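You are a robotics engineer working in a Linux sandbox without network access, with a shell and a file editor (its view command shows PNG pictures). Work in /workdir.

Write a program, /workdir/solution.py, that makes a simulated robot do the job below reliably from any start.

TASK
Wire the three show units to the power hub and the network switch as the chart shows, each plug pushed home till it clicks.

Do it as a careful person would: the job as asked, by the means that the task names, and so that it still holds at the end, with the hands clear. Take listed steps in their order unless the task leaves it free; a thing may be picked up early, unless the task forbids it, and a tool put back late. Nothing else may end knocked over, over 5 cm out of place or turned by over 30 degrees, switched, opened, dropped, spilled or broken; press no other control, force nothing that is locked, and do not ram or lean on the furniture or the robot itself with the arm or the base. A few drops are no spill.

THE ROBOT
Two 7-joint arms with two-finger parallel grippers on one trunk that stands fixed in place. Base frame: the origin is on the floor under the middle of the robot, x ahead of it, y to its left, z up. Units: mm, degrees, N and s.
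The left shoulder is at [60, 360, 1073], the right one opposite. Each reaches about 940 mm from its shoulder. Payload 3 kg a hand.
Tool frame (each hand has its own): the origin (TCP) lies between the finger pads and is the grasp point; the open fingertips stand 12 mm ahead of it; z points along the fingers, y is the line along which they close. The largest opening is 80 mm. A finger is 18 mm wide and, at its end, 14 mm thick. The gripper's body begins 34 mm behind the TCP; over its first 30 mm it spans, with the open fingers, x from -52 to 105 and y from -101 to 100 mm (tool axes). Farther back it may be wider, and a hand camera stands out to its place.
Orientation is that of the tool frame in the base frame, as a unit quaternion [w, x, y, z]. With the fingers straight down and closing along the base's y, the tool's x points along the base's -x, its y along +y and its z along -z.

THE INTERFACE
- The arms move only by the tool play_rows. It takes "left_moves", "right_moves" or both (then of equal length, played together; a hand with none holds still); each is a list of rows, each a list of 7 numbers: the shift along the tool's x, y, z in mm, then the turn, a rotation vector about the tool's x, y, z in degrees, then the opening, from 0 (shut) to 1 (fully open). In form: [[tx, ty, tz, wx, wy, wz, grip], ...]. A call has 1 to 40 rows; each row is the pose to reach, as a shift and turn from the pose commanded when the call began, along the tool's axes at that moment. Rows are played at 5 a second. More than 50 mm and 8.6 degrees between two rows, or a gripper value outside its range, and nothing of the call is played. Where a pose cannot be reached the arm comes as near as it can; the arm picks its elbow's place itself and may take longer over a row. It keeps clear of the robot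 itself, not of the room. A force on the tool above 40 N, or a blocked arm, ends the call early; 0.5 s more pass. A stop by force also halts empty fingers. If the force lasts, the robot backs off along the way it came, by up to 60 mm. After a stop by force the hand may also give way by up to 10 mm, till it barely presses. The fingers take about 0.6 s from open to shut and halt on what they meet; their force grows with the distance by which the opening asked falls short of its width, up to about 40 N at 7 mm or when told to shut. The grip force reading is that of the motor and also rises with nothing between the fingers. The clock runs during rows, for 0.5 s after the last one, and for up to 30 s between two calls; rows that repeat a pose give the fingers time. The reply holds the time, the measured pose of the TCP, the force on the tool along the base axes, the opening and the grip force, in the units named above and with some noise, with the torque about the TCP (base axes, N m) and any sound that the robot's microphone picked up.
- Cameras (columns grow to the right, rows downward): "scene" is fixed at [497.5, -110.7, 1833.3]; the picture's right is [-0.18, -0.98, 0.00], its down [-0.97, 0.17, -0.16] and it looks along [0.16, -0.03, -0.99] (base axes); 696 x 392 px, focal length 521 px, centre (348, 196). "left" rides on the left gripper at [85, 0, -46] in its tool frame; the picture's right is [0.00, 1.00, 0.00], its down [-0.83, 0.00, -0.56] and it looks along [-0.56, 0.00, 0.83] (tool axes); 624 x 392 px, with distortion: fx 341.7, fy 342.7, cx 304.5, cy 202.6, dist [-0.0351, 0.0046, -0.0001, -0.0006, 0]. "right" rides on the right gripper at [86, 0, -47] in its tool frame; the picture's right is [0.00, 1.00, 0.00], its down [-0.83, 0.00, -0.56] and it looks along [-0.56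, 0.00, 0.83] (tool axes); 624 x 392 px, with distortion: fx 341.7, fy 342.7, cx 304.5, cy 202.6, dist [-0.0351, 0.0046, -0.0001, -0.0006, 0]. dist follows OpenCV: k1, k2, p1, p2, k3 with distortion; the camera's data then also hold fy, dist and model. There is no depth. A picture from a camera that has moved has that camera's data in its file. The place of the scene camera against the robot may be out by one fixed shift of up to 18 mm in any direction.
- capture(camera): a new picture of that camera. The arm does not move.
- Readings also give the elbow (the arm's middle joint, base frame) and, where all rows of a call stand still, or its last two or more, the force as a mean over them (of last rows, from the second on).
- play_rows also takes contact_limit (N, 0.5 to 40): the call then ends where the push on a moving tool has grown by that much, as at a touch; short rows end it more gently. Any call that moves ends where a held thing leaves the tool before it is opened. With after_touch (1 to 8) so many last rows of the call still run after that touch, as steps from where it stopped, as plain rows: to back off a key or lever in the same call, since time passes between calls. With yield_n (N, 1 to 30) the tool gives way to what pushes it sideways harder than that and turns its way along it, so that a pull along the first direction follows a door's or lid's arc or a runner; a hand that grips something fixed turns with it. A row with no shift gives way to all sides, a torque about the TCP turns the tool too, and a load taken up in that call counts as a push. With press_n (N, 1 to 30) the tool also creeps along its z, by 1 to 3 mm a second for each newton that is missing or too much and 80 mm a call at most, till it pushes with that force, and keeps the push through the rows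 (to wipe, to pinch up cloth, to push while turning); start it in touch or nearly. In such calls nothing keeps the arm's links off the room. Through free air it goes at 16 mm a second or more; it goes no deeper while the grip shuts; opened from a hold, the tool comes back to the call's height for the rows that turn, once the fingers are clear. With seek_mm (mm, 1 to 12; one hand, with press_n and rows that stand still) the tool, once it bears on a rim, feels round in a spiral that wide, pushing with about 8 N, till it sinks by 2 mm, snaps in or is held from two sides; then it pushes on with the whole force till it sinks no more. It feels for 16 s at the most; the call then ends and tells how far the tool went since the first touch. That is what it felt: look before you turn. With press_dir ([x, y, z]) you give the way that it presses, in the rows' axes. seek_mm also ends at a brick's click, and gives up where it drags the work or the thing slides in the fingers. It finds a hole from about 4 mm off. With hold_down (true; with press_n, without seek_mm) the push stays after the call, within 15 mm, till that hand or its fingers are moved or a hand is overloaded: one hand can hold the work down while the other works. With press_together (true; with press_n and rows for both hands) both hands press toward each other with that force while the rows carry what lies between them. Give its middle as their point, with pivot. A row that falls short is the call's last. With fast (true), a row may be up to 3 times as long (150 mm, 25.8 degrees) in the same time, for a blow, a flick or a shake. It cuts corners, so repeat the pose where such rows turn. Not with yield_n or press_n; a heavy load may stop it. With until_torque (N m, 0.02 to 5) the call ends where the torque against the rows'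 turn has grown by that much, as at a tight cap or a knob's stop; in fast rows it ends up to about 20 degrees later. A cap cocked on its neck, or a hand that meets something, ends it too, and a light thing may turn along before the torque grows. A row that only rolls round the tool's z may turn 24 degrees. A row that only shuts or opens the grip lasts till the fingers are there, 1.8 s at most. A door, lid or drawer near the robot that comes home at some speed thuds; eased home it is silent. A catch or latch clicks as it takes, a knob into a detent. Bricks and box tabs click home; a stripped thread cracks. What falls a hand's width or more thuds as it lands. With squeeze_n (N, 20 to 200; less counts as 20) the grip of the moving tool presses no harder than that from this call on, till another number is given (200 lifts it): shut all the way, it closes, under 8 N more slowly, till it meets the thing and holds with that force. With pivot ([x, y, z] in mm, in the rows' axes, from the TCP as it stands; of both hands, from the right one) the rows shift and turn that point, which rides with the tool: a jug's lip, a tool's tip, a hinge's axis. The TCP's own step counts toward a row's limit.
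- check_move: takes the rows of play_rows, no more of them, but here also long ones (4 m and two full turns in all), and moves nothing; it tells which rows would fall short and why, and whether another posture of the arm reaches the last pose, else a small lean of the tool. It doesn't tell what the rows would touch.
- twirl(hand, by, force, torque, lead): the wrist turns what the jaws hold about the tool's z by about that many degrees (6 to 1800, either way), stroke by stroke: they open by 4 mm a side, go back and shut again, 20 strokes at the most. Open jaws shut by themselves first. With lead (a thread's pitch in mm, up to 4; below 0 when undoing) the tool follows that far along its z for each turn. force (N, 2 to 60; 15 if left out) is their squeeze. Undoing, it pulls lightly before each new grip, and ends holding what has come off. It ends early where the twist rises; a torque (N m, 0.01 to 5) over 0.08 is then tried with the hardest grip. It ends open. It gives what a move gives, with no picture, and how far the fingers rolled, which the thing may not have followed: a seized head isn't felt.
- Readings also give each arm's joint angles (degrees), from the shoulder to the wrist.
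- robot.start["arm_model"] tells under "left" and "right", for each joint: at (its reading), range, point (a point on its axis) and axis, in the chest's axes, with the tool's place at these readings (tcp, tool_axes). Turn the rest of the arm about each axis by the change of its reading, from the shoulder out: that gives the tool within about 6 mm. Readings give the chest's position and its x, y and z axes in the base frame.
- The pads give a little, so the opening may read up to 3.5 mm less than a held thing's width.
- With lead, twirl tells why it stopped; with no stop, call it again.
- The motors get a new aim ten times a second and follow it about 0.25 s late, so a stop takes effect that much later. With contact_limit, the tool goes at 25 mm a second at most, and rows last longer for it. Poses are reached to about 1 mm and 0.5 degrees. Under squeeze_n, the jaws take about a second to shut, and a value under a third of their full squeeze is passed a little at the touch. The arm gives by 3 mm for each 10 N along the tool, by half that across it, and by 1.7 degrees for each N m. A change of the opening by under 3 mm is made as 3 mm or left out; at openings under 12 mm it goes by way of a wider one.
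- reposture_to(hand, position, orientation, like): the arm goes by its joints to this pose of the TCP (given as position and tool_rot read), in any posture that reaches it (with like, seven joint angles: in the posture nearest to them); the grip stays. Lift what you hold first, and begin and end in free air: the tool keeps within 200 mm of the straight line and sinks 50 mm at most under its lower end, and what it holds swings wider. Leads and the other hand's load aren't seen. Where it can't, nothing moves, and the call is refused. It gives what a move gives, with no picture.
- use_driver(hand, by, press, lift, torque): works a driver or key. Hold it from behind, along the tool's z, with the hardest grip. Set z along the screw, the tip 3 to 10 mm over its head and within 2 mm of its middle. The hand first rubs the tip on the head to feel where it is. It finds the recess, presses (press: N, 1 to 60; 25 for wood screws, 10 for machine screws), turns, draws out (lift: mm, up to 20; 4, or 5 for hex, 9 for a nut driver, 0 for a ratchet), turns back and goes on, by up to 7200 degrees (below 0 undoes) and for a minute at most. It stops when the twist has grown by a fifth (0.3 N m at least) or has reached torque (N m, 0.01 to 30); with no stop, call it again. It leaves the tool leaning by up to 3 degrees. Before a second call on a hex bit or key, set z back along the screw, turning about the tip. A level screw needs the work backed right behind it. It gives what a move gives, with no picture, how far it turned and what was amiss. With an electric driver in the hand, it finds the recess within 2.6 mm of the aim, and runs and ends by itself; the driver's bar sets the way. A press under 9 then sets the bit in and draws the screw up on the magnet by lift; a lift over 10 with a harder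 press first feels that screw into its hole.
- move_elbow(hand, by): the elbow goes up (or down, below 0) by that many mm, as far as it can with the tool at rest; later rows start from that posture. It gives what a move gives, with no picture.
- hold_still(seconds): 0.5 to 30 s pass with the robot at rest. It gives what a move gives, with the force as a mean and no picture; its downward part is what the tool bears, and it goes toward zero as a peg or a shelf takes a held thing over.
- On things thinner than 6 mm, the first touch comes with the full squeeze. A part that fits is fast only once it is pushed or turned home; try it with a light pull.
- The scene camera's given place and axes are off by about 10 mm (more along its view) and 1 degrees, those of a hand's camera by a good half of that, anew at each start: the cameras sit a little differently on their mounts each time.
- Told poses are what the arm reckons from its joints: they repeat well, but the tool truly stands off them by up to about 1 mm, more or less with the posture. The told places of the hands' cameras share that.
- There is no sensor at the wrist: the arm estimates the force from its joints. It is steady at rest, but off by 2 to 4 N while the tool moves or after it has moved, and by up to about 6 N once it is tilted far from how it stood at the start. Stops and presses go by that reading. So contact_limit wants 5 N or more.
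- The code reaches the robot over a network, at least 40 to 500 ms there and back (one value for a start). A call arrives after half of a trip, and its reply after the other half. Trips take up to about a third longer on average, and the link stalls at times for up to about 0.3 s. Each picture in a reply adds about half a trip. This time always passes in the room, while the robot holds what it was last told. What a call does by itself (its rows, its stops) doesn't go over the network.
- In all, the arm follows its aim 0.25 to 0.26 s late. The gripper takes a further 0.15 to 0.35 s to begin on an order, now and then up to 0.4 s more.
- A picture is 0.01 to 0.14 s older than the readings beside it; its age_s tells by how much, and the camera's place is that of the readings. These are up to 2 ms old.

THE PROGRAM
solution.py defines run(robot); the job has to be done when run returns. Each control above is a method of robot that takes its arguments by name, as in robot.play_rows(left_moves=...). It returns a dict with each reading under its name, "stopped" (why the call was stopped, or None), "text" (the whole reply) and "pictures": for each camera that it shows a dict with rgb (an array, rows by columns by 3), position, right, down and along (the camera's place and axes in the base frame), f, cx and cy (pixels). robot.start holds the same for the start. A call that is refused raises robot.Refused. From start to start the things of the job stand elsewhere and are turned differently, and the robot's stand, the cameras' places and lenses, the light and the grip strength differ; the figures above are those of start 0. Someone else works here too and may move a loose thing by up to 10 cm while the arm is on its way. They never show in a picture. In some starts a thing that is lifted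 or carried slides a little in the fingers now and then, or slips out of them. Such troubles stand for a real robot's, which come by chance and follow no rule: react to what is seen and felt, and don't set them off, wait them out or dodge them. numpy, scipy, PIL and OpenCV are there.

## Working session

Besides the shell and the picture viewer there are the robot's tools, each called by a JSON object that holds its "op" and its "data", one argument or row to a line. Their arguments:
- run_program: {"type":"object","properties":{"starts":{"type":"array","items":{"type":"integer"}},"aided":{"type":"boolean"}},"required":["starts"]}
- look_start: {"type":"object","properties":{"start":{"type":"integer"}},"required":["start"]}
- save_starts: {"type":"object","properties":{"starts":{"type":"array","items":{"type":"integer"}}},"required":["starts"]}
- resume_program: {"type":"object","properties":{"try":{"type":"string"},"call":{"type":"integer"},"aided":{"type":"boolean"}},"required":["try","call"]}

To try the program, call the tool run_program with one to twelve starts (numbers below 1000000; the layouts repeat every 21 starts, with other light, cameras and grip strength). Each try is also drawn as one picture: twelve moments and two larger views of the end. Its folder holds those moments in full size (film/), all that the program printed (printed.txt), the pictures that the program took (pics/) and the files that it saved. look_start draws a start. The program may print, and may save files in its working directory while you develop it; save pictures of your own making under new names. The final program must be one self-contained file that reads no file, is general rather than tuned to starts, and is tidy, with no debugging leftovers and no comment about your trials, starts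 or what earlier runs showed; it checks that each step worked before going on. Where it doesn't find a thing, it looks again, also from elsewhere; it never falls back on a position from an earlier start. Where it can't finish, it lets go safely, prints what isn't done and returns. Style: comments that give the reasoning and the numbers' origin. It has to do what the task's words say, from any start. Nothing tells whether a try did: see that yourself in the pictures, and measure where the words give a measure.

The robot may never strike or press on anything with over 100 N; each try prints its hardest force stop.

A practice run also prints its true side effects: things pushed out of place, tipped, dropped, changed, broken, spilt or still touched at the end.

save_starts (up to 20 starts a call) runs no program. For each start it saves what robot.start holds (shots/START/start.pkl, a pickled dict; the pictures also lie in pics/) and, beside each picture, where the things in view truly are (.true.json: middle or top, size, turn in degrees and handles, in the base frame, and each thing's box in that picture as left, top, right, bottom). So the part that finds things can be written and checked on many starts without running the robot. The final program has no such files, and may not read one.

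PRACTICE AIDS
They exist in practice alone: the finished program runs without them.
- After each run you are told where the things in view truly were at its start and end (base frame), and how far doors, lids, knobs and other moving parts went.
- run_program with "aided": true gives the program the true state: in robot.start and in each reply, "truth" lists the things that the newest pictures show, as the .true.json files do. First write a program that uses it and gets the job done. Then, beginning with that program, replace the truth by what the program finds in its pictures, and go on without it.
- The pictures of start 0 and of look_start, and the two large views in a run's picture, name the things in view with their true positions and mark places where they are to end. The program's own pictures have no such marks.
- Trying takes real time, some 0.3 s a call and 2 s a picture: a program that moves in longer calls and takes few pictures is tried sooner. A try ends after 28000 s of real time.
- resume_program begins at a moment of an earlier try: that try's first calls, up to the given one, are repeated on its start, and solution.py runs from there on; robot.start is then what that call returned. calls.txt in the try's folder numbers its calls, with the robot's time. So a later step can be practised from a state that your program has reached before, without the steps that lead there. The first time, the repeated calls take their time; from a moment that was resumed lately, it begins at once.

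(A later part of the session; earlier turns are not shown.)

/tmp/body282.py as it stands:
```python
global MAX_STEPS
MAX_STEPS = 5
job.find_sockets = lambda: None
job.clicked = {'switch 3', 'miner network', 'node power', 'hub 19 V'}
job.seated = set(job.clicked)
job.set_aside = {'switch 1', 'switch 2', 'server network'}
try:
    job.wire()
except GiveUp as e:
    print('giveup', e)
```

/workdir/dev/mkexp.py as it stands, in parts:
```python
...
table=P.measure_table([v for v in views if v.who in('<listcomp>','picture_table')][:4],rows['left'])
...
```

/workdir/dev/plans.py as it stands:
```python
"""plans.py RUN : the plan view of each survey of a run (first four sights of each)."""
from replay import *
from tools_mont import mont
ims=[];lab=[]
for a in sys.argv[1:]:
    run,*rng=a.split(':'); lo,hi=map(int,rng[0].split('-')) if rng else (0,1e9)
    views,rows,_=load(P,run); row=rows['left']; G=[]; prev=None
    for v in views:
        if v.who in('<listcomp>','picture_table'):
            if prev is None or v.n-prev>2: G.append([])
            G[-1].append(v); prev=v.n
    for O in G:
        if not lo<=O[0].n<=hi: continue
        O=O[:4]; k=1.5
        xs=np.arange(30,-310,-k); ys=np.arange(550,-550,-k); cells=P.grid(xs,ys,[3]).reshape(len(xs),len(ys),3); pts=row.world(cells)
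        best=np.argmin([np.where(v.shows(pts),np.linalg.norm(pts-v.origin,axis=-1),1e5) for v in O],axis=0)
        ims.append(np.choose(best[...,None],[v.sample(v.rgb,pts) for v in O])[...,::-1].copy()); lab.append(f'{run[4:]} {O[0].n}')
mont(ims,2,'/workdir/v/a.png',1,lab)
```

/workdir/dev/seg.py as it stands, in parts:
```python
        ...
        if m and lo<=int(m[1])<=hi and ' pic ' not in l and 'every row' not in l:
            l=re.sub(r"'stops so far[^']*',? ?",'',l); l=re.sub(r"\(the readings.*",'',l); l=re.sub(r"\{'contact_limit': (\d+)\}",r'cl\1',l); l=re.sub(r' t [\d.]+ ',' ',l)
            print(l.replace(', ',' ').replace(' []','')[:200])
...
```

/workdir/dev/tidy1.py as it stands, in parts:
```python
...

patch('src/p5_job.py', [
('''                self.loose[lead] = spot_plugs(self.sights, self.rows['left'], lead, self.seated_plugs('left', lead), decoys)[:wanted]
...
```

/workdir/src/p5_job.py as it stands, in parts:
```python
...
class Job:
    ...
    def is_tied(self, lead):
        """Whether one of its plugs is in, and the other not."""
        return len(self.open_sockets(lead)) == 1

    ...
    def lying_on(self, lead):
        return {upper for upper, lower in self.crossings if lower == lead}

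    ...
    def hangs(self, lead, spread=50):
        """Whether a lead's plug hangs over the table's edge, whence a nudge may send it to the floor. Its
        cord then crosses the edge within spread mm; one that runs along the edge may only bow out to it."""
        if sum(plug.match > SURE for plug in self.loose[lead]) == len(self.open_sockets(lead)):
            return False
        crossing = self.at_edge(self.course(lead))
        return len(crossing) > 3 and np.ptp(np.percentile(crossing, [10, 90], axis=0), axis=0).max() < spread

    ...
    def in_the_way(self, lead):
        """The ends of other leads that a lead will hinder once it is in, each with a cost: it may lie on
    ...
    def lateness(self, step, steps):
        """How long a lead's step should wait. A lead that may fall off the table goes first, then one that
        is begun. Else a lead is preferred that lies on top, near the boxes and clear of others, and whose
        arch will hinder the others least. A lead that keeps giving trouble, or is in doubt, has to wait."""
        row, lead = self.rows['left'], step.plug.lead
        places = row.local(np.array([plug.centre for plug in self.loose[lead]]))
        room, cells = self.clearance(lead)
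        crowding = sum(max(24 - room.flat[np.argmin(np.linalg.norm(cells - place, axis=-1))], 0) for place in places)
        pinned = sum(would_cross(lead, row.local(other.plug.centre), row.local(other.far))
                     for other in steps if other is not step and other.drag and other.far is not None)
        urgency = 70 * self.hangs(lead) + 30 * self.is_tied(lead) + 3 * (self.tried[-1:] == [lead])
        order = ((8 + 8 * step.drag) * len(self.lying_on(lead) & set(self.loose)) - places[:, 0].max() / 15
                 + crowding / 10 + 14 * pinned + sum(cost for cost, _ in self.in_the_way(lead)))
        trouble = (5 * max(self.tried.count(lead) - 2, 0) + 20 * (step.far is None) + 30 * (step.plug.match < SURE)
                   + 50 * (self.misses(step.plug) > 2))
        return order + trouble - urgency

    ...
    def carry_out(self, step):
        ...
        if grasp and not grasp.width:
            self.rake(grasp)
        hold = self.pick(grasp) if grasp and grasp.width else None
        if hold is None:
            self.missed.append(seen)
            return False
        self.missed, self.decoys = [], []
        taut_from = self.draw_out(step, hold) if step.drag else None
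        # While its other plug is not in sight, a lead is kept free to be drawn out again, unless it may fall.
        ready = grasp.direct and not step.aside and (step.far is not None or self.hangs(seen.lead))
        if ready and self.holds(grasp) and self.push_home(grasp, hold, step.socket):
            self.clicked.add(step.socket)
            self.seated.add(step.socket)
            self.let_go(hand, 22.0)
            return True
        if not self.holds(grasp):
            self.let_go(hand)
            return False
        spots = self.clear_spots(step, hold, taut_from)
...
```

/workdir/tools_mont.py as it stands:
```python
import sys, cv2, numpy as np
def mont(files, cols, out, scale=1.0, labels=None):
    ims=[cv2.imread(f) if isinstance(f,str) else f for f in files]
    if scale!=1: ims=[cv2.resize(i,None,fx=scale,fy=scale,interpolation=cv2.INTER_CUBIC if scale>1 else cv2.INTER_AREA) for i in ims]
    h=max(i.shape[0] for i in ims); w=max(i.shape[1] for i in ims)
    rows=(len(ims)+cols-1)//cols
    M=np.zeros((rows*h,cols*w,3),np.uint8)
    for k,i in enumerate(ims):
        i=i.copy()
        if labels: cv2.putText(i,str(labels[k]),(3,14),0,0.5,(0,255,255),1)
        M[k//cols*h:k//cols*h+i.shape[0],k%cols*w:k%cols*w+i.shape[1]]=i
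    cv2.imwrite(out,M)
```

View /workdir/runs/052_start282/film.png

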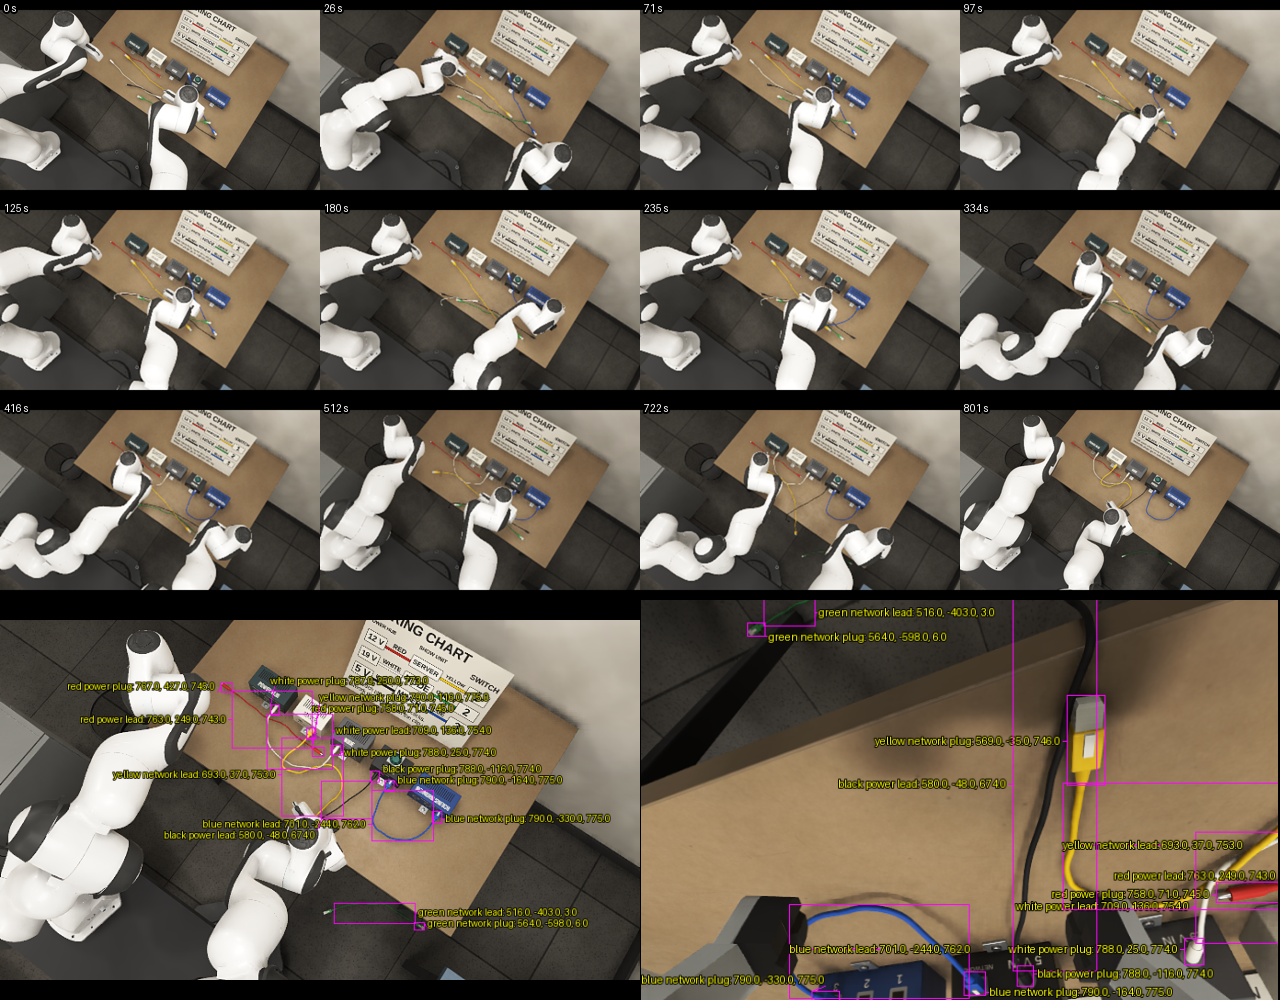

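```bash
cd /workdir && ls -la runs/052_start282 | head; wc runs/052_start282/*.txt; cat dev/debug.py | head -90; cat dev/sum.sh
```

```text
total 1832
drwxr-xr-x   4 agent agent    4096 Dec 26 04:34 .
drwxr-xr-x 210 agent agent   12288 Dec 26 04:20 ..
-rw-r--r--   1 agent agent    8646 Jan  1  1970 calls.txt
drwxr-xr-x   2 agent agent    4096 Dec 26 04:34 film
-rw-r--r--   1 agent agent 1679663 Jan  1  1970 film.png
-rw-r--r--   1 agent agent   37238 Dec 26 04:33 log.pkl
-rw-r--r--   1 agent agent   13011 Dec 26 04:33 log.txt
drwxr-xr-x   2 agent agent    4096 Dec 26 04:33 pics
-rw-r--r--   1 agent agent       0 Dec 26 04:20 printed.txt
  416  1664  8646 runs/052_start282/calls.txt
  138  2114 13011 runs/052_start282/log.txt
    0     0     0 runs/052_start282/printed.txt
  554  3778 21657 total

# ======== development harness (not part of the final program)
import pickle as _pickle, sys as _sys, time as _time, builtins as _builtins
_LOG = open('log.txt', 'w'); _VIEWS = []; _N = [0]; _T = [0.0]; _T0 = _time.time()
def print(*a, **k): _builtins.print('## [%d t=%.0f]' % (_N[0], _T[0]), *a, file=_LOG, flush=True)
class _Spy:
    def __init__(s, r): s._r = r; s.start = r.start; s.Refused = r.Refused
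    def __getattr__(s, name):
        def call(**k):
            _N[0] += 1
            fr = _sys._getframe(1); names = []
            while fr is not None and len(names) < 10: names.append(fr.f_code.co_name); fr = fr.f_back
            who = [f for f in names if f not in ('call', 'go', 'play', 'grip', 'look', 'travel', 'send', 'can_reach', '_spy_look', 'wrapped', '<dictcomp>', '<listcomp>', '<genexpr>')][:1]
            r = getattr(s._r, name)(**k); _T[0] = r.get('t', _T[0]); s.truth = r.get('truth')
            if name == 'capture':
                _builtins.print(_N[0], 'pic', k['camera'], who[0], file=_LOG, flush=True)
            else:
                hs = [h for h in HANDS if h + '_moves' in k] or [k.get('hand', 'left')]; h = hs[0]
                ex = [l[:150] if 'as much as was asked' not in l else 'touch' for l in r['text'].split('\n') if not l.startswith(('left_', 'right_', 'chest', 't:')) and 'joints allow' not in l]
                o = {a: b for a, b in k.items() if 'moves' not in a and a not in ('press_dir', 'pivot')}
                if name == 'check_move': _builtins.print(_N[0], 'check', h, ex, file=_LOG, flush=True)
                else: _builtins.print(_N[0], who[0] if who else '', '+'.join(hs), o or '', 't', r['t'], r[h + '_position'], 'F', r[h + '_wrist_force'], 'gap', r[h + '_finger_gap'], ex or '', *['J' + g[0] + ','.join('%.0f' % r[g + '_joint angles'][i] for i in (0, 1, 2, 4, 6)) for g in hs or [h]], file=_LOG, flush=True)
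            return r
        return call
_look = Arms.look
def _spy_look(self, hand):
    v = _look(self, hand); v.n = _N[0]
    _VIEWS.append(dict(n=_N[0], hand=hand, shot={k: x for k, x in v.shot.items() if k != 'rgb'}, fix=self.camera_fix[hand].copy(), tool=v.tool, gap=v.gap,
                       who=_sys._getframe(1).f_code.co_name, truth=self.robot.truth, tag=getattr(self, 'tag', None)))
    return v
Arms.look = _spy_look
_ROWS = {}; _calibrate = calibrate
def calibrate(arms, hand, middle):
    r = _calibrate(arms, hand, middle); _ROWS[hand] = (r.origin + [0, 0, SOCKET_HEIGHT], r.heading); print('row', hand, r.origin.round(1), round(r.heading, 2), arms.camera_fix[hand].round(2)); return r
np.set_printoptions(precision=1, suppress=True)
def _f(x): return '[' + ' '.join('%.1f' % v for v in x) + ']'
Plug.__repr__ = lambda p: '%s%s h%.0f t%.1f r%.0f m%.2f' % (p.lead, _f(p.centre), p.heading, p.tilt, p.roll, p.match)
def _lean(axes):
    h = Arms.split('left', axes)[0]; z = attitude(h).T @ axes[:, 2]; return 'h%.0f p%.0f r%.0f' % (wrap(h), np.degrees(np.arctan2(z[0], -z[2])), np.degrees(np.arcsin(z[1])))
Grasp.__repr__ = lambda g: '%s %s %s w%.1f q%.1f %s c%.1f' % (g.hand, _f(g.position), _lean(g.axes), g.width, g.depth, 'DIRECT' if g.direct else 'move' if g.width else 'rake', g.cost)
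Step.__repr__ = lambda s: '%s %r -> %s%s c%.1f' % (s.hand, s.plug, s.socket, ' DRAG' * s.drag + ' ASIDE' * s.aside, s.cost)
def _logged(owner, name, label):
    fn = getattr(owner, name) if owner else globals()[name]
    def wrapped(*a, **k):
        r = fn(*a, **k); print(label, r); return r
    if owner: setattr(owner, name, wrapped)
    else: globals()[name] = wrapped
_logged(Job, 'choose', 'step'); _logged(None, 'measure_plug', 'measured'); _logged(Job, 'find_grasp', 'grasp')
_inspect = Job.inspect; _JOB = []
def _spy_inspect(self):
    before = set(self.seated); proud = _inspect(self); _JOB[:] = [self]
    print('inspected', {k: round(float(x), 1) for k, x in proud.items()})
    for name in before - set(proud): print('unseated', name)
    return proud
Job.inspect = _spy_inspect
_run = run
def run(robot):
    spy = _Spy(robot)
    try:
        _run(spy)
        if _JOB: _JOB[0].picture_table(LOOKOUTS[0])
    finally:
        _pickle.dump(dict(views=_VIEWS, rows=_ROWS, extra=globals().get('_EXTRA')), open('log.pkl', 'wb'))
        print('END real %.0f cpu %.0f' % (_time.time() - _T0, _time.process_time()))
#!/bin/sh
cd /workdir; for r in runs/$1_*; do echo ${r#runs/} $(grep -E "Stopped|All twelve" $r/log.txt | cut -c4-150) steps $(grep -c "] step" $r/log.txt) pop $(grep -c "heard:.*pop" $r/log.txt) unseated $(grep -c unseated $r/log.txt) thud $(grep -c thud $r/log.txt) lost $(grep -c "left the tool" $r/log.txt); done
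```

```bash
cd /workdir && grep -v " pic " runs/052_start282/log.txt | cut -c1-220 | head -70; ls -la v/a.png
```

```text
1 picture_table left+right  t 537.6 [594.4, 424.8, 946.1] F [1.2, -0.1, -0.4] gap 79.8  Jl65,36,-77,40,-34 Jr49,18,-29,12,14
4 picture_table left+right  t 540.2 [593.6, 139.2, 947.1] F [-0.7, 0.0, -1.9] gap 79.8  Jl85,40,-72,44,-7 Jr32,13,-40,10,-14
7 picture_table left+right  t 543.0 [647.8, 140.2, 908.6] F [-0.1, 1.3, -0.7] gap 79.8  Jl78,46,-64,51,-10 Jr29,23,-36,22,-22
10 picture_table left+right  t 545.6 [648.7, 424.1, 908.4] F [-0.1, 0.5, 0.1] gap 79.8  Jl56,42,-68,53,-40 Jr50,27,-31,18,9
## [12 t=546] step right black[542.0 70.0 744.8] h127 t0.0 r0 m0.07 -> hub 5 V c10.2
13 park left  t 550.0 [594.8, 425.0, 946.2] F [0.1, 0.9, -0.4] gap 79.8  Jl65,38,-78,42,-36
14 look_closely right  t 554.8 [501.5, 33.4, 844.3] F [0.0, -1.4, -2.7] gap 79.5  Jr34,27,6,16,-100
16 look_closely right  t 556.6 [588.9, 98.3, 845.4] F [-0.9, 0.1, -2.2] gap 79.5  Jr36,42,3,13,-97
18 look_closely right  t 558.6 [508.9, 114.7, 829.8] F [-0.4, 1.3, -0.2] gap 79.5  Jr61,40,-13,-12,-66
## [19 t=559] measured None
20 picture_table left+right  t 563.8 [594.0, 424.4, 945.7] F [0.3, 0.2, -2.2] gap 79.8  Jl65,38,-78,42,-36 Jr55,20,-35,16,11
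23 picture_table left+right  t 567.0 [595.4, 140.8, 944.9] F [0.3, -0.4, -0.2] gap 79.8  Jl85,42,-73,46,-8 Jr39,14,-47,12,-16
26 picture_table left+right  t 570.8 [648.4, 138.6, 908.8] F [0.6, 1.5, -0.4] gap 79.8  Jl79,49,-67,54,-11 Jr33,24,-40,25,-23
29 picture_table left+right  t 574.0 [648.2, 425.1, 909.5] F [0.6, 0.9, -0.5] gap 79.8  Jl57,44,-69,54,-41 Jr54,28,-35,21,7
## [31 t=574] step right black[637.5 -351.5 744.8] h-86 t0.0 r0 m0.75 -> miner power DRAG c0.2
32 park left  t 578.7 [593.9, 424.7, 945.0] F [0.5, 0.4, -1.5] gap 79.8  Jl66,40,-79,44,-37
33 look_closely right  t 582.3 [689.6, -313.1, 844.2] F [0.7, 0.1, 0.9] gap 79.5  Jr54,48,-52,35,73
35 look_closely right  t 583.9 [580.2, -319.2, 846.1] F [0.6, 2.0, -0.1] gap 79.5  Jr69,37,-59,34,72
37 look_closely right  t 586.0 [639.7, -377.1, 829.5] F [1.5, -0.5, -1.7] gap 79.5  Jr32,36,-40,54,44
## [38 t=586] measured black[637.0 -351.7 745.2] h-87 t0.2 r0 m0.73
39 check right ['every row is in reach']
## [39 t=586] grasp right [636.8 -347.2 753.5] h-87 p10 r0 w10.2 q3.6 DIRECT c0.0
40 touch_down right  t 588.5 [637.4, -340.0, 792.7] F [-0.6, 0.6, -1.5] gap 16.8  Jr53,47,-48,41,67
41 touch_down right  t 589.9 [636.0, -343.7, 775.0] F [-0.6, 1.3, -0.8] gap 16.8  Jr51,49,-46,43,66
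42 touch_down right {'contact_limit': 8} t 592.6 [636.6, -347.2, 753.3] F [-0.9, 0.9, 0.7] gap 16.8 ['stops so far: 1, the hardest at 40 N', 'stopped in row 10 (right hand): the force on the tool passed its limit at 40 N
43 pick right  t 594.8 [636.6, -347.1, 753.6] F [0.6, 0.8, 0.4] gap 8.7 ['stops so far: 1, the hardest at 40 N'] Jr49,51,-44,44,65
44 pick right {'contact_limit': 16} t 598.7 [635.2, -316.8, 825.1] F [-0.1, 0.4, -0.7] gap 9.0 ['stops so far: 1, the hardest at 40 N'] Jr58,44,-51,37,71
45 draw_out right {'contact_limit': 14} t 611.5 [679.8, -606.7, 832.1] F [0.8, 1.0, 0.6] gap 8.7 ['stops so far: 1, the hardest at 40 N'] Jr23,53,-50,40,58
46 push_home right {'contact_limit': 14} t 632.4 [750.7, -117.2, 809.2] F [-0.8, -0.2, 0.3] gap 8.7 ['heard: thud, thud', 'stops so far: 1, the hardest at 40 N'] Jr41,52,-25,26,6
47 push_home right {'contact_limit': 14} t 634.4 [760.6, -116.6, 782.5] F [0.1, -1.2, -0.7] gap 8.7 ['stops so far: 1, the hardest at 40 N'] Jr39,56,-24,26,6
48 push_home right {'contact_limit': 10} t 635.8 [770.4, -116.4, 782.4] F [-0.8, 0.1, -1.1] gap 8.7 ['stops so far: 1, the hardest at 40 N'] Jr38,58,-24,26,7
49 press right {'seek_mm': 5, 'press_n': 27} t 640.0 [784.5, -115.1, 782.3] F [-3.0, -0.3, 1.4] gap 9.0 ['the right tool went since the first touch: [9.4, 0.2, 0.4]', 'heard: snap', 'stops so far: 1, the hardest at 40 N'
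50 let_go right  t 641.4 [784.5, -115.1, 782.2] F [0.3, 0.0, -0.9] gap 21.8 ['stops so far: 1, the hardest at 40 N'] Jr36,61,-23,25,8
51 withdraw right  t 643.0 [781.4, -115.0, 849.7] F [-1.0, 2.0, -1.0] gap 21.8 ['stops so far: 1, the hardest at 40 N'] Jr37,54,-25,22,8
52 picture_table left+right  t 644.8 [594.4, 424.5, 945.6] F [0.8, 0.2, -0.8] gap 79.8 ['stops so far: 1, the hardest at 40 N'] Jl66,40,-79,44,-37 Jr52,18,-32,14,12
55 picture_table left+right  t 647.3 [594.8, 139.9, 946.3] F [0.4, 1.5, 0.0] gap 79.8 ['stops so far: 1, the hardest at 40 N'] Jl86,44,-74,47,-9 Jr33,13,-41,10,-14
58 picture_table left+right  t 650.1 [647.9, 140.4, 909.0] F [-0.5, 1.7, -0.8] gap 79.8 ['stops so far: 1, the hardest at 40 N'] Jl80,50,-68,55,-12 Jr30,23,-37,23,-22
61 picture_table left+right  t 652.7 [647.7, 423.9, 908.9] F [0.3, 1.7, -0.9] gap 79.8 ['stops so far: 1, the hardest at 40 N'] Jl58,46,-70,56,-41 Jr51,27,-32,19,8
64 park left  t 656.4 [594.8, 425.2, 946.1] F [0.0, 0.3, -1.2] gap 79.8 ['stops so far: 1, the hardest at 40 N'] Jl66,42,-80,46,-38
65 look_closely right  t 658.2 [522.7, -174.5, 842.7] F [-0.3, -0.7, -0.8] gap 80.1 ['stops so far: 1, the hardest at 40 N'] Jr44,16,-18,26,-24
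67 look_closely right  t 659.8 [570.8, -271.7, 842.3] F [0.6, -0.3, -0.8] gap 80.1 ['stops so far: 1, the hardest at 40 N'] Jr30,18,-16,33,-43
69 touch_down right  t 661.5 [539.0, -224.1, 796.5] F [-0.9, -0.3, -0.9] gap 12.6 ['stops so far: 1, the hardest at 40 N'] Jr32,23,-11,36,-40
70 touch_down right  t 662.9 [542.1, -222.9, 779.6] F [-1.0, -0.8, -2.4] gap 12.6 ['stops so far: 1, the hardest at 40 N'] Jr30,26,-8,38,-42
71 touch_down right {'contact_limit': 8} t 665.7 [545.6, -220.9, 757.0] F [0.2, 0.0, -1.2] gap 12.6 ['stops so far: 1, the hardest at 40 N'] Jr26,30,-4,40,-43
72 haul_in right  t 667.1 [545.6, -220.8, 757.1] F [0.1, 0.1, -1.2] gap 2.5 ['stops so far: 1, the hardest at 40 N'] Jr26,30,-4,40,-43
73 haul_in right {'contact_limit': 14} t 685.6 [680.5, 59.8, 901.8] F [0.3, -2.9, -4.7] gap 2.2 ['stops so far: 1, the hardest at 40 N'] Jr54,42,-28,72,88
74 haul_in right {'contact_limit': 14} t 690.0 [665.9, 87.3, 819.4] F [0.9, -1.1, -3.7] gap 2.2 ['stops so far: 1, the hardest at 40 N'] Jr58,53,-28,65,98
75 lay_down right {'contact_limit': 14} t 693.2 [616.2, 53.4, 832.3] F [0.4, 0.4, -0.6] gap 2.2 ['stops so far: 1, the hardest at 40 N'] Jr72,57,-44,33,112
76 lay_down right  t 694.6 [615.9, 53.6, 799.5] F [-0.4, -1.2, -0.8] gap 2.2 ['stops so far: 1, the hardest at 40 N'] Jr70,60,-42,34,112
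77 lay_down right {'contact_limit': 7} t 697.0 [615.9, 53.6, 780.2] F [-0.8, 0.2, 0.7] gap 2.2 ['stops so far: 1, the hardest at 40 N'] Jr70,62,-42,34,112
78 let_go right  t 698.8 [615.9, 53.5, 780.3] F [-0.7, 0.0, 0.7] gap 69.7 ['stops so far: 1, the hardest at 40 N'] Jr70,62,-42,34,112
79 withdraw right  t 700.6 [616.1, 58.8, 849.9] F [-1.1, 0.2, 0.0] gap 69.7 ['stops so far: 1, the hardest at 40 N'] Jr72,56,-45,32,112
80 picture_table left+right  t 704.4 [594.9, 424.3, 945.4] F [1.4, 0.0, -1.3] gap 79.8 ['stops so far: 1, the hardest at 40 N'] Jl66,42,-80,45,-38 Jr58,20,-38,17,10
83 picture_table left+right  t 707.0 [593.0, 139.8, 945.1] F [-0.6, 1.2, -1.3] gap 79.8 ['stops so far: 1, the hardest at 40 N'] Jl87,46,-76,49,-10 Jr42,16,-51,14,-17
86 picture_table left+right  t 709.8 [649.0, 140.4, 908.5] F [-0.1, 0.2, -0.3] gap 79.8 ['stops so far: 1, the hardest at 40 N'] Jl80,52,-70,57,-13 Jr36,25,-44,27,-24
89 picture_table left+right  t 712.4 [648.6, 424.9, 908.9] F [-0.6, 0.9, -0.7] gap 79.8 ['stops so far: 1, the hardest at 40 N'] Jl59,48,-72,58,-43 Jr57,29,-38,24,6
## [91 t=712] step left yellow[664.2 265.9 744.8] h101 t0.0 r0 m0.60 -> server network DRAG c0.0
92 park right  t 717.8 [593.9, -425.6, 945.8] F [-1.0, -0.4, -1.0] gap 79.8 ['stops so far: 1, the hardest at 40 N'] Jr42,16,-50,15,-17
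93 look_closely left  t 721.8 [611.4, 249.5, 844.8] F [0.0, 1.9, -1.1] gap 79.8 ['stops so far: 1, the hardest at 40 N'] Jl82,69,-76,64,78
95 look_closely left  t 723.4 [719.0, 272.8, 844.6] F [-0.4, 1.2, -1.9] gap 79.8 ['stops so far: 1, the hardest at 40 N'] Jl63,74,-73,62,81
97 look_closely left  t 725.4 [653.6, 319.3, 830.1] F [1.0, 1.0, -0.2] gap 79.8 ['stops so far: 1, the hardest at 40 N'] Jl59,57,-66,82,53
## [98 t=725] measured yellow[663.5 265.4 744.9] h103 t-0.9 r-5 m0.65
99 check left ['every row is in reach']
## [99 t=725] grasp left [664.5 261.4 752.0] h103 p9 r-0 w14.0 q4.8 DIRECT c0.0
100 touch_down left  t 728.2 [666.5, 255.6, 791.3] F [-0.3, 0.8, -0.4] gap 21.6 ['stops so far: 1, the hardest at 40 N'] Jl70,73,-68,68,79
101 touch_down left  t 729.6 [665.0, 257.7, 773.7] F [-0.4, 0.6, -0.6] gap 21.6 ['stops so far: 1, the hardest at 40 N'] Jl69,74,-67,68,79
102 touch_down left {'contact_limit': 8} t 732.2 [664.7, 260.8, 753.3] F [1.1, -0.6, 2.4] gap 21.6 ['stops so far: 1, the hardest at 40 N'] Jl68,75,-64,70,78
103 pick left  t 733.8 [664.7, 260.9, 753.5] F [-0.4, 0.0, 2.6] gap 13.2 ['stops so far: 1, the hardest at 40 N'] Jl68,75,-65,70,79
104 pick left {'contact_limit': 16} t 737.6 [670.4, 233.0, 822.4] F [0.4, 1.0, -2.2] gap 13.2 ['stops so far: 1, the hardest at 40 N'] Jl72,72,-71,65,83
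105 draw_out left {'contact_limit': 14} t 751.5 [680.5, 552.4, 834.6] F [1.0, 0.0, -1.2] gap 13.2 ['stops so far: 1, the hardest at 40 N'] Jl42,72,-71,66,51
-rw-r--r-- 1 agent agent 1114221 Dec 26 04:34 v/a.png
```

View /workdir/v/a.png

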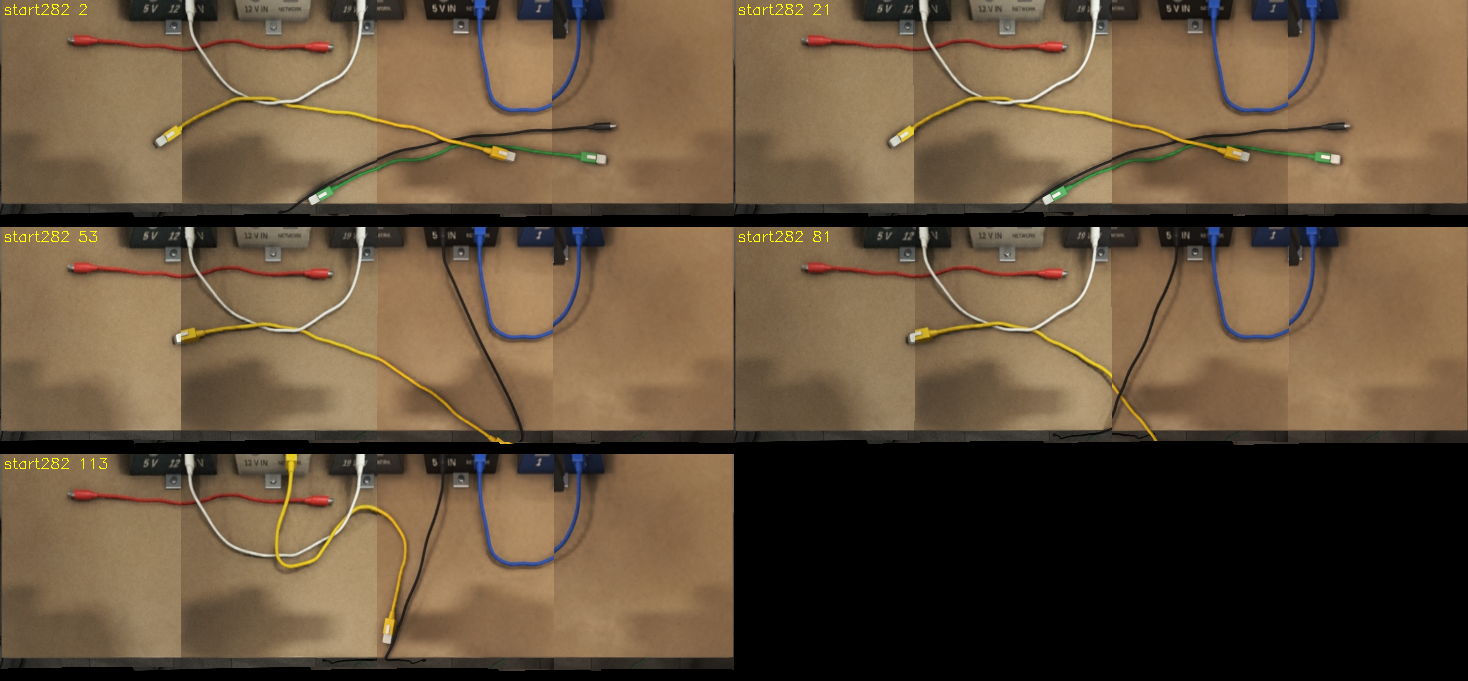

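```bash
cd /workdir && python3 - <<'E'
p='src/p5_job.py'; s=open(p).read()
old="""        # While its other plug is not in sight, a lead is kept free to be drawn out again, unless it may fall.
        ready = grasp.direct and not step.aside and (step.far is not None or self.hangs(seen.lead))
"""
new="""        # While its other plug is not in sight, a lead is kept free to be drawn out again. One that may fall is
        # plugged in at once, unless its slack would sweep the leads that lie on it off the table.
        secure = self.hangs(seen.lead) and not self.lying_on(seen.lead)
        ready = grasp.direct and not step.aside and (step.far is not None or secure)
"""
assert old in s
open(p,'w').write(s.replace(old,new))
E
sed -i 's/MAX_STEPS = 5/MAX_STEPS = 9/' /tmp/body282.py; python3 dev/mkexp.py 051_start282 /tmp/body282.py; awk 'length>120' src/*.py
```

```text
(no output)
```

{"op": "resume_program", "data": {
  "try": "051_start282",
  "call": 288
}}

```text
start 282: the program ran to its end; ended at 997 s after 252 calls; force stops 1, the hardest at 40 N; side effects: wr black lead a on the floor; wr black lead b on the floor; wr green lead a on the floor; wr green lead b on the floor; picture: runs/053_start282/film.png
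truly, at the start (base frame, mm): red power lead middle [763.0, 249.0, 743.0]; red power plug middle [767.0, 427.0, 745.0], turned -1.0 degrees; red power plug middle [758.0, 71.0, 745.0], turned 179.0 degrees; blue network lead middle [739.0, -229.0, 770.0]; blue network plug middle [661.0, -385.0, 747.0], turned 159.0 degrees; blue network plug middle [837.0, -88.0, 810.0], turned -39.0 degrees; white power lead middle [642.0, 177.0, 743.0]; white power plug middle [648.0, -7.0, 745.0], turned -167.0 degrees; white power plug middle [667.0, 361.0, 745.0], turned -11.0 degrees; yellow network lead middle [704.0, 43.0, 743.0]; yellow network plug middle [746.0, 297.0, 746.0], turned -9.0 degrees; yellow network plug middle [662.0, -211.0, 746.0], turned 170.0 degrees; black power lead middle [634.0, -107.0, 743.0]; black power plug middle [607.0, 184.0, 745.0], turned 23.0 degrees; black power plug middle [631.0, -402.0, 745.0], turned -177.0 degrees; green network lead middle [620.0, -125.0, 745.0]
truly, at the end (base frame, mm): red power lead middle [731.0, 219.0, 759.0]; red power plug middle [788.0, 164.0, 774.0], turned -90.0 degrees; blue network lead middle [701.0, -244.0, 761.0]; blue network plug middle [790.0, -330.0, 775.0], turned -90.0 degrees; blue network plug middle [790.0, -164.0, 775.0], turned -90.0 degrees; white power lead middle [721.0, 153.0, 755.0]; white power plug middle [787.0, 25.0, 774.0], turned -92.0 degrees; yellow network lead middle [640.0, 24.0, 744.0]; yellow network plug middle [598.0, -217.0, 748.0], turned 155.0 degrees; black power lead middle [460.0, -467.0, 12.0]; black power plug middle [504.0, -450.0, 6.0], turned -42.0 degrees; green network lead middle [517.0, -368.0, 3.0]; green network plug middle [553.0, -531.0, 6.0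], turned 162.0 degrees; green network plug middle [348.0, -309.0, 6.0], turned 95.0 degrees; wiring chart middle [1087.0, -67.0, 873.0], turned -88.0 degrees
```

```bash
cd /workdir && grep -v " pic " runs/053_start282/log.txt | sed "s/'stops so far[^']*'//" | cut -c1-170 | sed -n 20,75p; cd dev && python3 plans.py 053_start282
```

```text
## [38 t=587] measured black[637.1 -351.7 745.1] h-88 t1.2 r0 m0.71
39 check right ['every row is in reach']
## [39 t=587] grasp right [636.9 -347.0 753.6] h-88 p11 r-0 w10.2 q3.3 DIRECT c0.1
40 touch_down right  t 589.4 [637.2, -339.4, 791.9] F [-0.9, 1.2, 2.0] gap 16.8  Jr54,48,-48,41,68
41 touch_down right  t 590.8 [636.5, -341.9, 776.1] F [-0.2, 0.7, 0.4] gap 16.8  Jr52,49,-47,42,68
42 touch_down right {'contact_limit': 8} t 593.5 [636.3, -347.5, 753.4] F [-0.6, -0.5, 3.1] gap 16.8  Jr50,52,-44,44,66
43 pick right  t 595.1 [636.5, -347.4, 753.4] F [0.0, 0.4, 3.3] gap 9.0  Jr50,52,-44,44,66
44 pick right {'contact_limit': 16} t 599.1 [636.4, -316.0, 824.8] F [-0.2, -0.4, -1.3] gap 9.0  Jr58,44,-52,38,71
45 draw_out right {'contact_limit': 14} t 611.8 [678.1, -607.7, 832.2] F [0.7, 0.3, -1.0] gap 9.0  Jr24,54,-51,41,58
46 lay_down right {'contact_limit': 14} t 619.3 [602.9, -480.4, 810.2] F [-0.9, -0.2, -1.0] gap 9.0 ['heard: thud, thud'] Jr44,45,-53,43,64
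47 lay_down right  t 620.7 [602.6, -480.3, 775.8] F [1.3, 0.0, -1.1] gap 9.0  Jr40,48,-48,47,61
48 lay_down right {'contact_limit': 7} t 623.1 [603.1, -480.8, 757.9] F [-1.1, -0.3, -0.3] gap 9.0  Jr39,50,-45,48,61
49 let_go right  t 624.5 [603.1, -480.7, 758.0] F [-1.1, -0.2, -0.1] gap 24.1  Jr39,50,-46,48,61
50 withdraw right  t 626.5 [603.7, -475.5, 849.4] F [-1.0, 0.9, -0.8] gap 24.1 ['heard: thud, thud, thud'] Jr49,41,-58,40,66
51 picture_table left+right  t 630.5 [593.8, 139.6, 945.5] F [-0.9, 0.3, -1.1] gap 79.8  Jl87,45,-75,48,-9 Jr42,16,-50,14,-17
54 picture_table left+right  t 633.1 [594.5, 424.4, 945.4] F [0.1, -0.4, 0.1] gap 79.8  Jl66,40,-79,44,-37 Jr59,20,-39,18,10
57 picture_table left+right  t 635.7 [648.2, 425.0, 909.1] F [-0.9, 1.7, -1.0] gap 79.8  Jl57,44,-69,54,-41 Jr55,28,-36,22,7
60 picture_table left+right  t 638.3 [646.7, 138.8, 907.9] F [0.6, 1.8, 0.3] gap 79.8  Jl79,49,-66,53,-11 Jr34,24,-42,26,-24
## [62 t=638] step right yellow[515.5 -190.9 744.8] h-106 t0.0 r0 m0.16 -> switch 1 c1.7
63 park left  t 643.4 [593.9, 425.4, 945.3] F [0.6, 0.6, -1.4] gap 79.8  Jl65,39,-78,43,-36
64 look_closely right  t 647.6 [569.8, -200.5, 844.6] F [-2.0, 0.7, 0.3] gap 80.1  Jr80,43,-61,38,102
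66 look_closely right  t 649.2 [463.9, -172.3, 843.9] F [0.5, -0.7, -0.8] gap 80.1  Jr102,36,-69,40,107
68 look_closely right  t 651.2 [500.4, -243.4, 830.8] F [-0.9, -0.3, -3.1] gap 80.1  Jr69,21,-52,72,61
## [69 t=651] measured None
70 picture_table left+right  t 656.1 [594.0, 424.9, 945.5] F [0.0, 0.1, 0.0] gap 79.8  Jl65,39,-78,42,-36 Jr68,24,-49,24,6
73 picture_table left+right  t 659.3 [595.0, 140.3, 946.0] F [-0.8, 0.1, -1.2] gap 79.8  Jl86,44,-74,47,-8 Jr50,19,-58,19,-20
76 picture_table left+right  t 662.8 [648.5, 139.5, 909.0] F [0.1, 0.8, -1.1] gap 79.8  Jl79,50,-68,55,-12 Jr41,27,-49,31,-27
79 picture_table left+right  t 665.4 [648.1, 424.3, 908.8] F [0.0, 2.1, -1.3] gap 79.8  Jl58,45,-70,55,-41 Jr63,32,-45,30,2
## [81 t=665] step left yellow[664.1 265.2 744.8] h101 t0.0 r0 m0.59 -> server network DRAG c0.0
82 park right  t 671.4 [595.7, -426.9, 947.3] F [-1.6, -0.2, -0.2] gap 80.1  Jr50,19,-59,20,-21
83 look_closely left  t 675.4 [617.0, 220.3, 845.2] F [0.1, 1.9, -0.6] gap 79.8  Jl82,68,-74,62,82
85 look_closely left  t 677.0 [723.9, 242.1, 845.3] F [-0.4, 0.3, -1.3] gap 79.8  Jl63,73,-71,60,84
87 look_closely left  t 679.0 [660.6, 290.2, 830.0] F [1.1, 0.0, -1.9] gap 79.8  Jl60,56,-64,81,56
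## [88 t=679] measured yellow[663.5 265.1 744.3] h101 t-1.3 r-3 m0.60
89 check left ['every row is in reach']
## [89 t=679] grasp left [664.3 261.0 752.0] h101 p9 r0 w14.0 q4.3 DIRECT c0.0
90 touch_down left  t 681.7 [665.4, 254.3, 791.2] F [-0.1, 0.7, -0.3] gap 21.6  Jl69,71,-66,66,78
91 touch_down left  t 683.1 [664.5, 258.2, 773.6] F [0.2, 0.6, 0.1] gap 21.6  Jl68,73,-65,67,78
92 touch_down left {'contact_limit': 8} t 685.7 [664.3, 260.2, 753.4] F [-0.1, -0.6, 2.0] gap 21.6  Jl67,74,-63,69,77
93 pick left  t 686.8 [664.0, 259.8, 753.4] F [-0.4, 0.0, 0.4] gap 13.2 [, 'stopped in row 2 (left hand): the force on the tool passed its limit at 40 N (the readings are
94 pick left {'contact_limit': 16} t 690.7 [670.3, 233.1, 824.1] F [-0.3, 0.6, -1.0] gap 13.2 [] Jl71,70,-70,62,82
95 draw_out left {'contact_limit': 14} t 700.9 [679.2, 458.6, 831.8] F [-0.3, -0.3, -0.8] gap 12.9 [] Jl52,69,-70,64,59
96 lay_down left {'contact_limit': 14} t 703.6 [668.5, 476.1, 809.3] F [-0.4, 0.0, -0.8] gap 12.9 [] Jl51,68,-67,66,47
97 lay_down left  t 705.0 [668.4, 476.1, 775.8] F [0.2, -0.2, -0.6] gap 12.9 [] Jl49,72,-64,70,46
98 lay_down left {'contact_limit': 7} t 707.4 [668.8, 476.3, 756.4] F [-0.5, -0.2, -0.6] gap 12.9 [] Jl48,73,-62,70,46
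99 let_go left  t 708.9 [668.8, 476.5, 756.5] F [0.4, -0.5, -0.2] gap 24.1 [] Jl48,73,-62,70,47
100 withdraw left  t 710.9 [668.8, 471.0, 848.5] F [0.1, 1.1, -1.8] gap 24.1 [] Jl53,66,-71,64,48
101 picture_table left+right  t 714.8 [594.5, 424.7, 946.0] F [0.0, 1.5, -1.5] gap 79.5 [] Jl65,39,-78,43,-36 Jr68,23,-49,24,6
104 picture_table left+right  t 718.0 [593.9, 139.7, 944.8] F [1.1, 1.0, -1.8] gap 79.5 [] Jl86,44,-74,47,-8 Jr50,18,-58,19,-20
107 picture_table left+right  t 720.7 [648.1, 140.0, 908.4] F [0.1, 1.1, -0.5] gap 79.5 [] Jl79,49,-67,54,-12 Jr42,28,-50,32,-28
110 picture_table left+right  t 723.3 [649.4, 423.8, 909.4] F [0.3, 0.5, -1.4] gap 79.5 [] Jl58,45,-70,56,-41 Jr63,32,-46,30,2
## [112 t=723] step left yellow[668.2 477.1 744.8] h103 t0.0 r0 m0.64 -> server network DRAG c0.0
113 park right  t 728.6 [594.7, -425.7, 947.1] F [-1.0, 1.2, -1.0] gap 80.1 [] Jr50,19,-59,19,-21
114 look_closely left  t 732.6 [616.0, 460.1, 845.2] F [-0.4, 0.4, 0.4] gap 79.5 [] Jl62,67,-74,65,58
116 look_closely left  t 734.2 [722.1, 485.1, 844.0] F [-0.6, -0.9, 0.8] gap 79.5 [] Jl45,73,-71,61,65
118 look_closely left  t 736.4 [657.3, 530.3, 829.4] F [1.0, 0.1, -0.8] gap 79.5 [] Jl32,58,-63,75,41
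```

View /workdir/v/a.png

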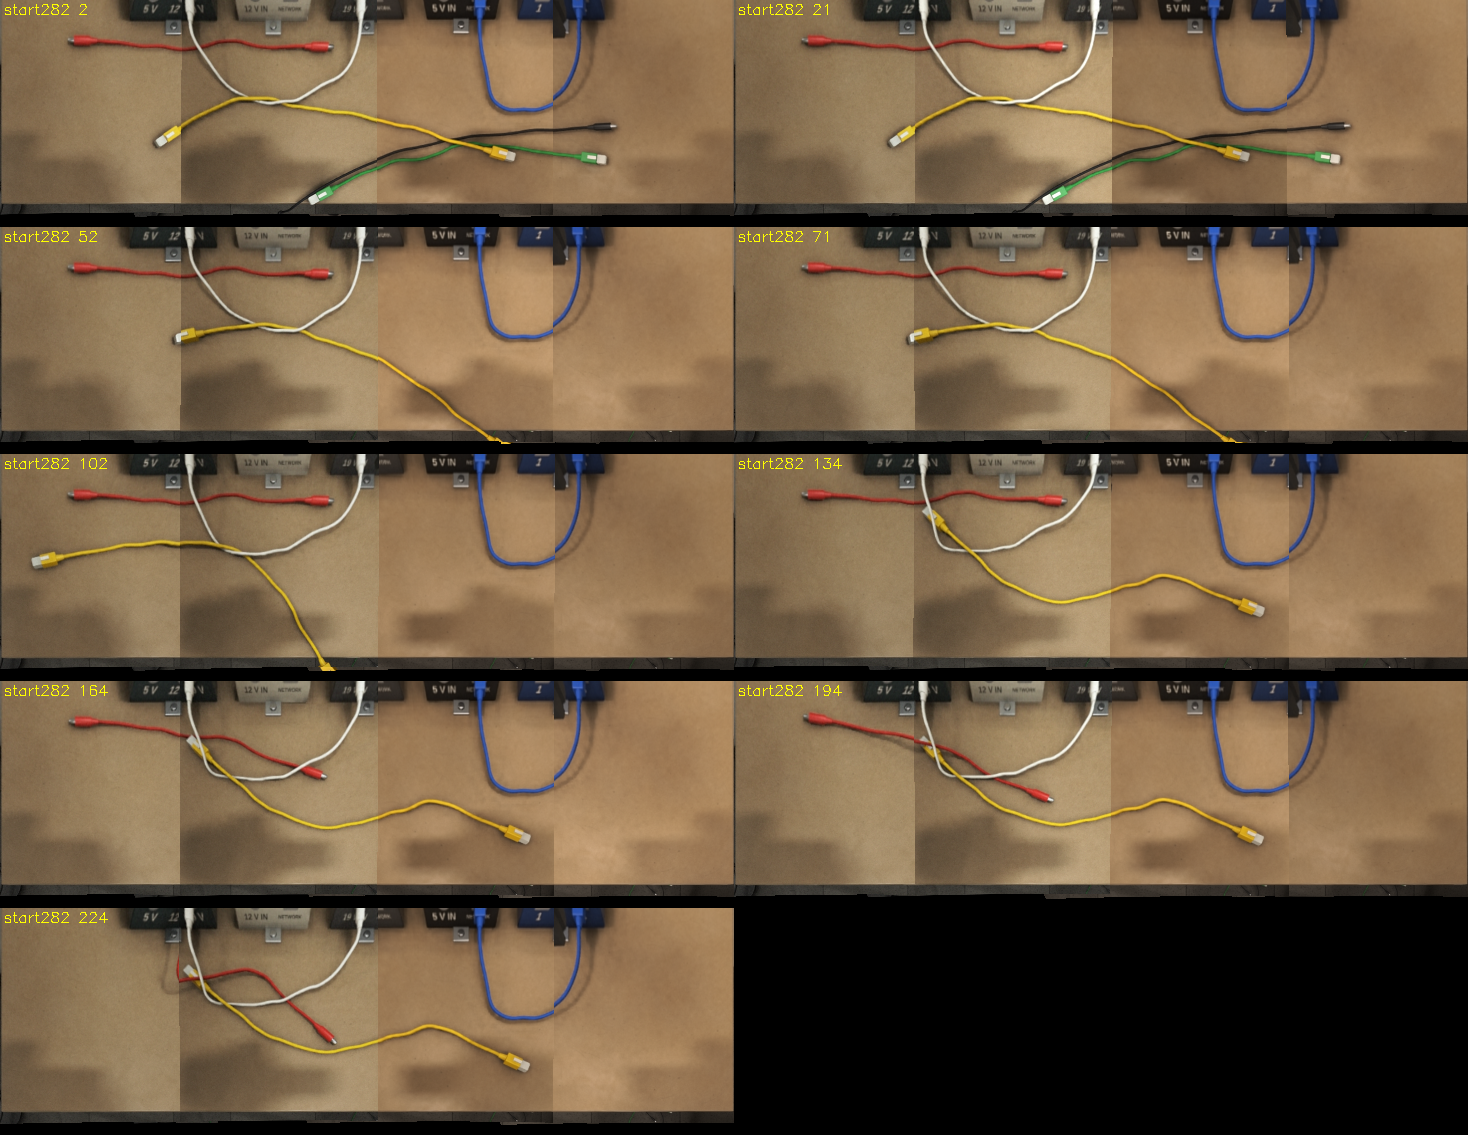

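```bash
cd /workdir && cp src_051/p5_job.py src/ && python3 - <<'E'
p='src/p5_job.py'; s=open(p).read()
old="""        urgency = 70 * self.hangs(lead) + 30 * self.is_tied(lead) + 3 * (self.tried[-1:] == [lead])
        order = ((8 + 8 * step.drag) * len(self.lying_on(lead) & set(self.loose)) - places[:, 0].max() / 15
                 + crowding / 10 + 14 * pinned + sum(cost for cost, _ in self.in_the_way(lead)))
"""
new="""        covers = len(self.lying_on(lead) & set(self.loose))
        urgency = 70 * (self.hangs(lead) and not covers) + 30 * self.is_tied(lead) + 3 * (self.tried[-1:] == [lead])
        order = ((8 + 8 * step.drag) * covers - places[:, 0].max() / 15
                 + crowding / 10 + 14 * pinned + sum(cost for cost, _ in self.in_the_way(lead)))
"""
assert old in s
open(p,'w').write(s.replace(old,new))
E
python3 dev/mkexp.py 051_start282 /tmp/body282.py; awk 'length>120' src/*.py
```

```text
(no output)
```

{"op": "resume_program", "data": {
  "try": "051_start282",
  "call": 288
}}

```text
start 282: the program ran to its end; ended at 1126 s after 294 calls; force stops 0; side effects: none; picture: runs/054_start282/film.png
truly, at the start (base frame, mm): red power lead middle [763.0, 249.0, 743.0]; red power plug middle [767.0, 427.0, 745.0], turned -1.0 degrees; red power plug middle [758.0, 71.0, 745.0], turned 179.0 degrees; blue network lead middle [739.0, -229.0, 770.0]; blue network plug middle [661.0, -385.0, 747.0], turned 159.0 degrees; blue network plug middle [837.0, -88.0, 810.0], turned -39.0 degrees; white power lead middle [642.0, 177.0, 743.0]; white power plug middle [648.0, -7.0, 745.0], turned -167.0 degrees; white power plug middle [667.0, 361.0, 745.0], turned -11.0 degrees; yellow network lead middle [704.0, 43.0, 743.0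]; yellow network plug middle [746.0, 297.0, 746.0], turned -9.0 degrees; yellow network plug middle [662.0, -211.0, 746.0], turned 170.0 degrees; black power lead middle [634.0, -107.0, 743.0]; black power plug middle [607.0, 184.0, 745.0], turned 23.0 degrees; black power plug middle [631.0, -402.0, 745.0], turned -177.0 degrees; green network lead middle [620.0, -125.0, 745.0]
truly, at the end (base frame, mm): red power lead middle [706.0, 251.0, 757.0]; red power plug middle [788.0, 290.0, 774.0], turned -91.0 degrees; red power plug middle [788.0, 164.0, 774.0], turned -90.0 degrees; blue network lead middle [702.0, -244.0, 757.0]; blue network plug middle [790.0, -330.0, 775.0], turned -90.0 degrees; blue network plug middle [790.0, -164.0, 775.0], turned -90.0 degrees; white power lead middle [712.0, 137.0, 764.0]; white power plug middle [788.0, 24.0, 774.0], turned -90.0 degrees; white power plug middle [787.0, 250.0, 773.0], turned -90.0 degrees; yellow network lead middle [694.0, -54.0, 751.0]; yellow network plug middle [680.0, 200.0, 747.0], turned 9.0 degrees; yellow network plug middle [790.0, -250.0, 775.0], turned -90.0 degrees; black power lead middle [617.0, 33.0, 748.0]; black power plug middle [603.0, 191.0, 745.0], turned 163.0 degrees; black power plug middle [788.0, -116.0, 774.0], turned 90.0 degrees; green network lead middle [674.0, -160.0, 751.0]
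```

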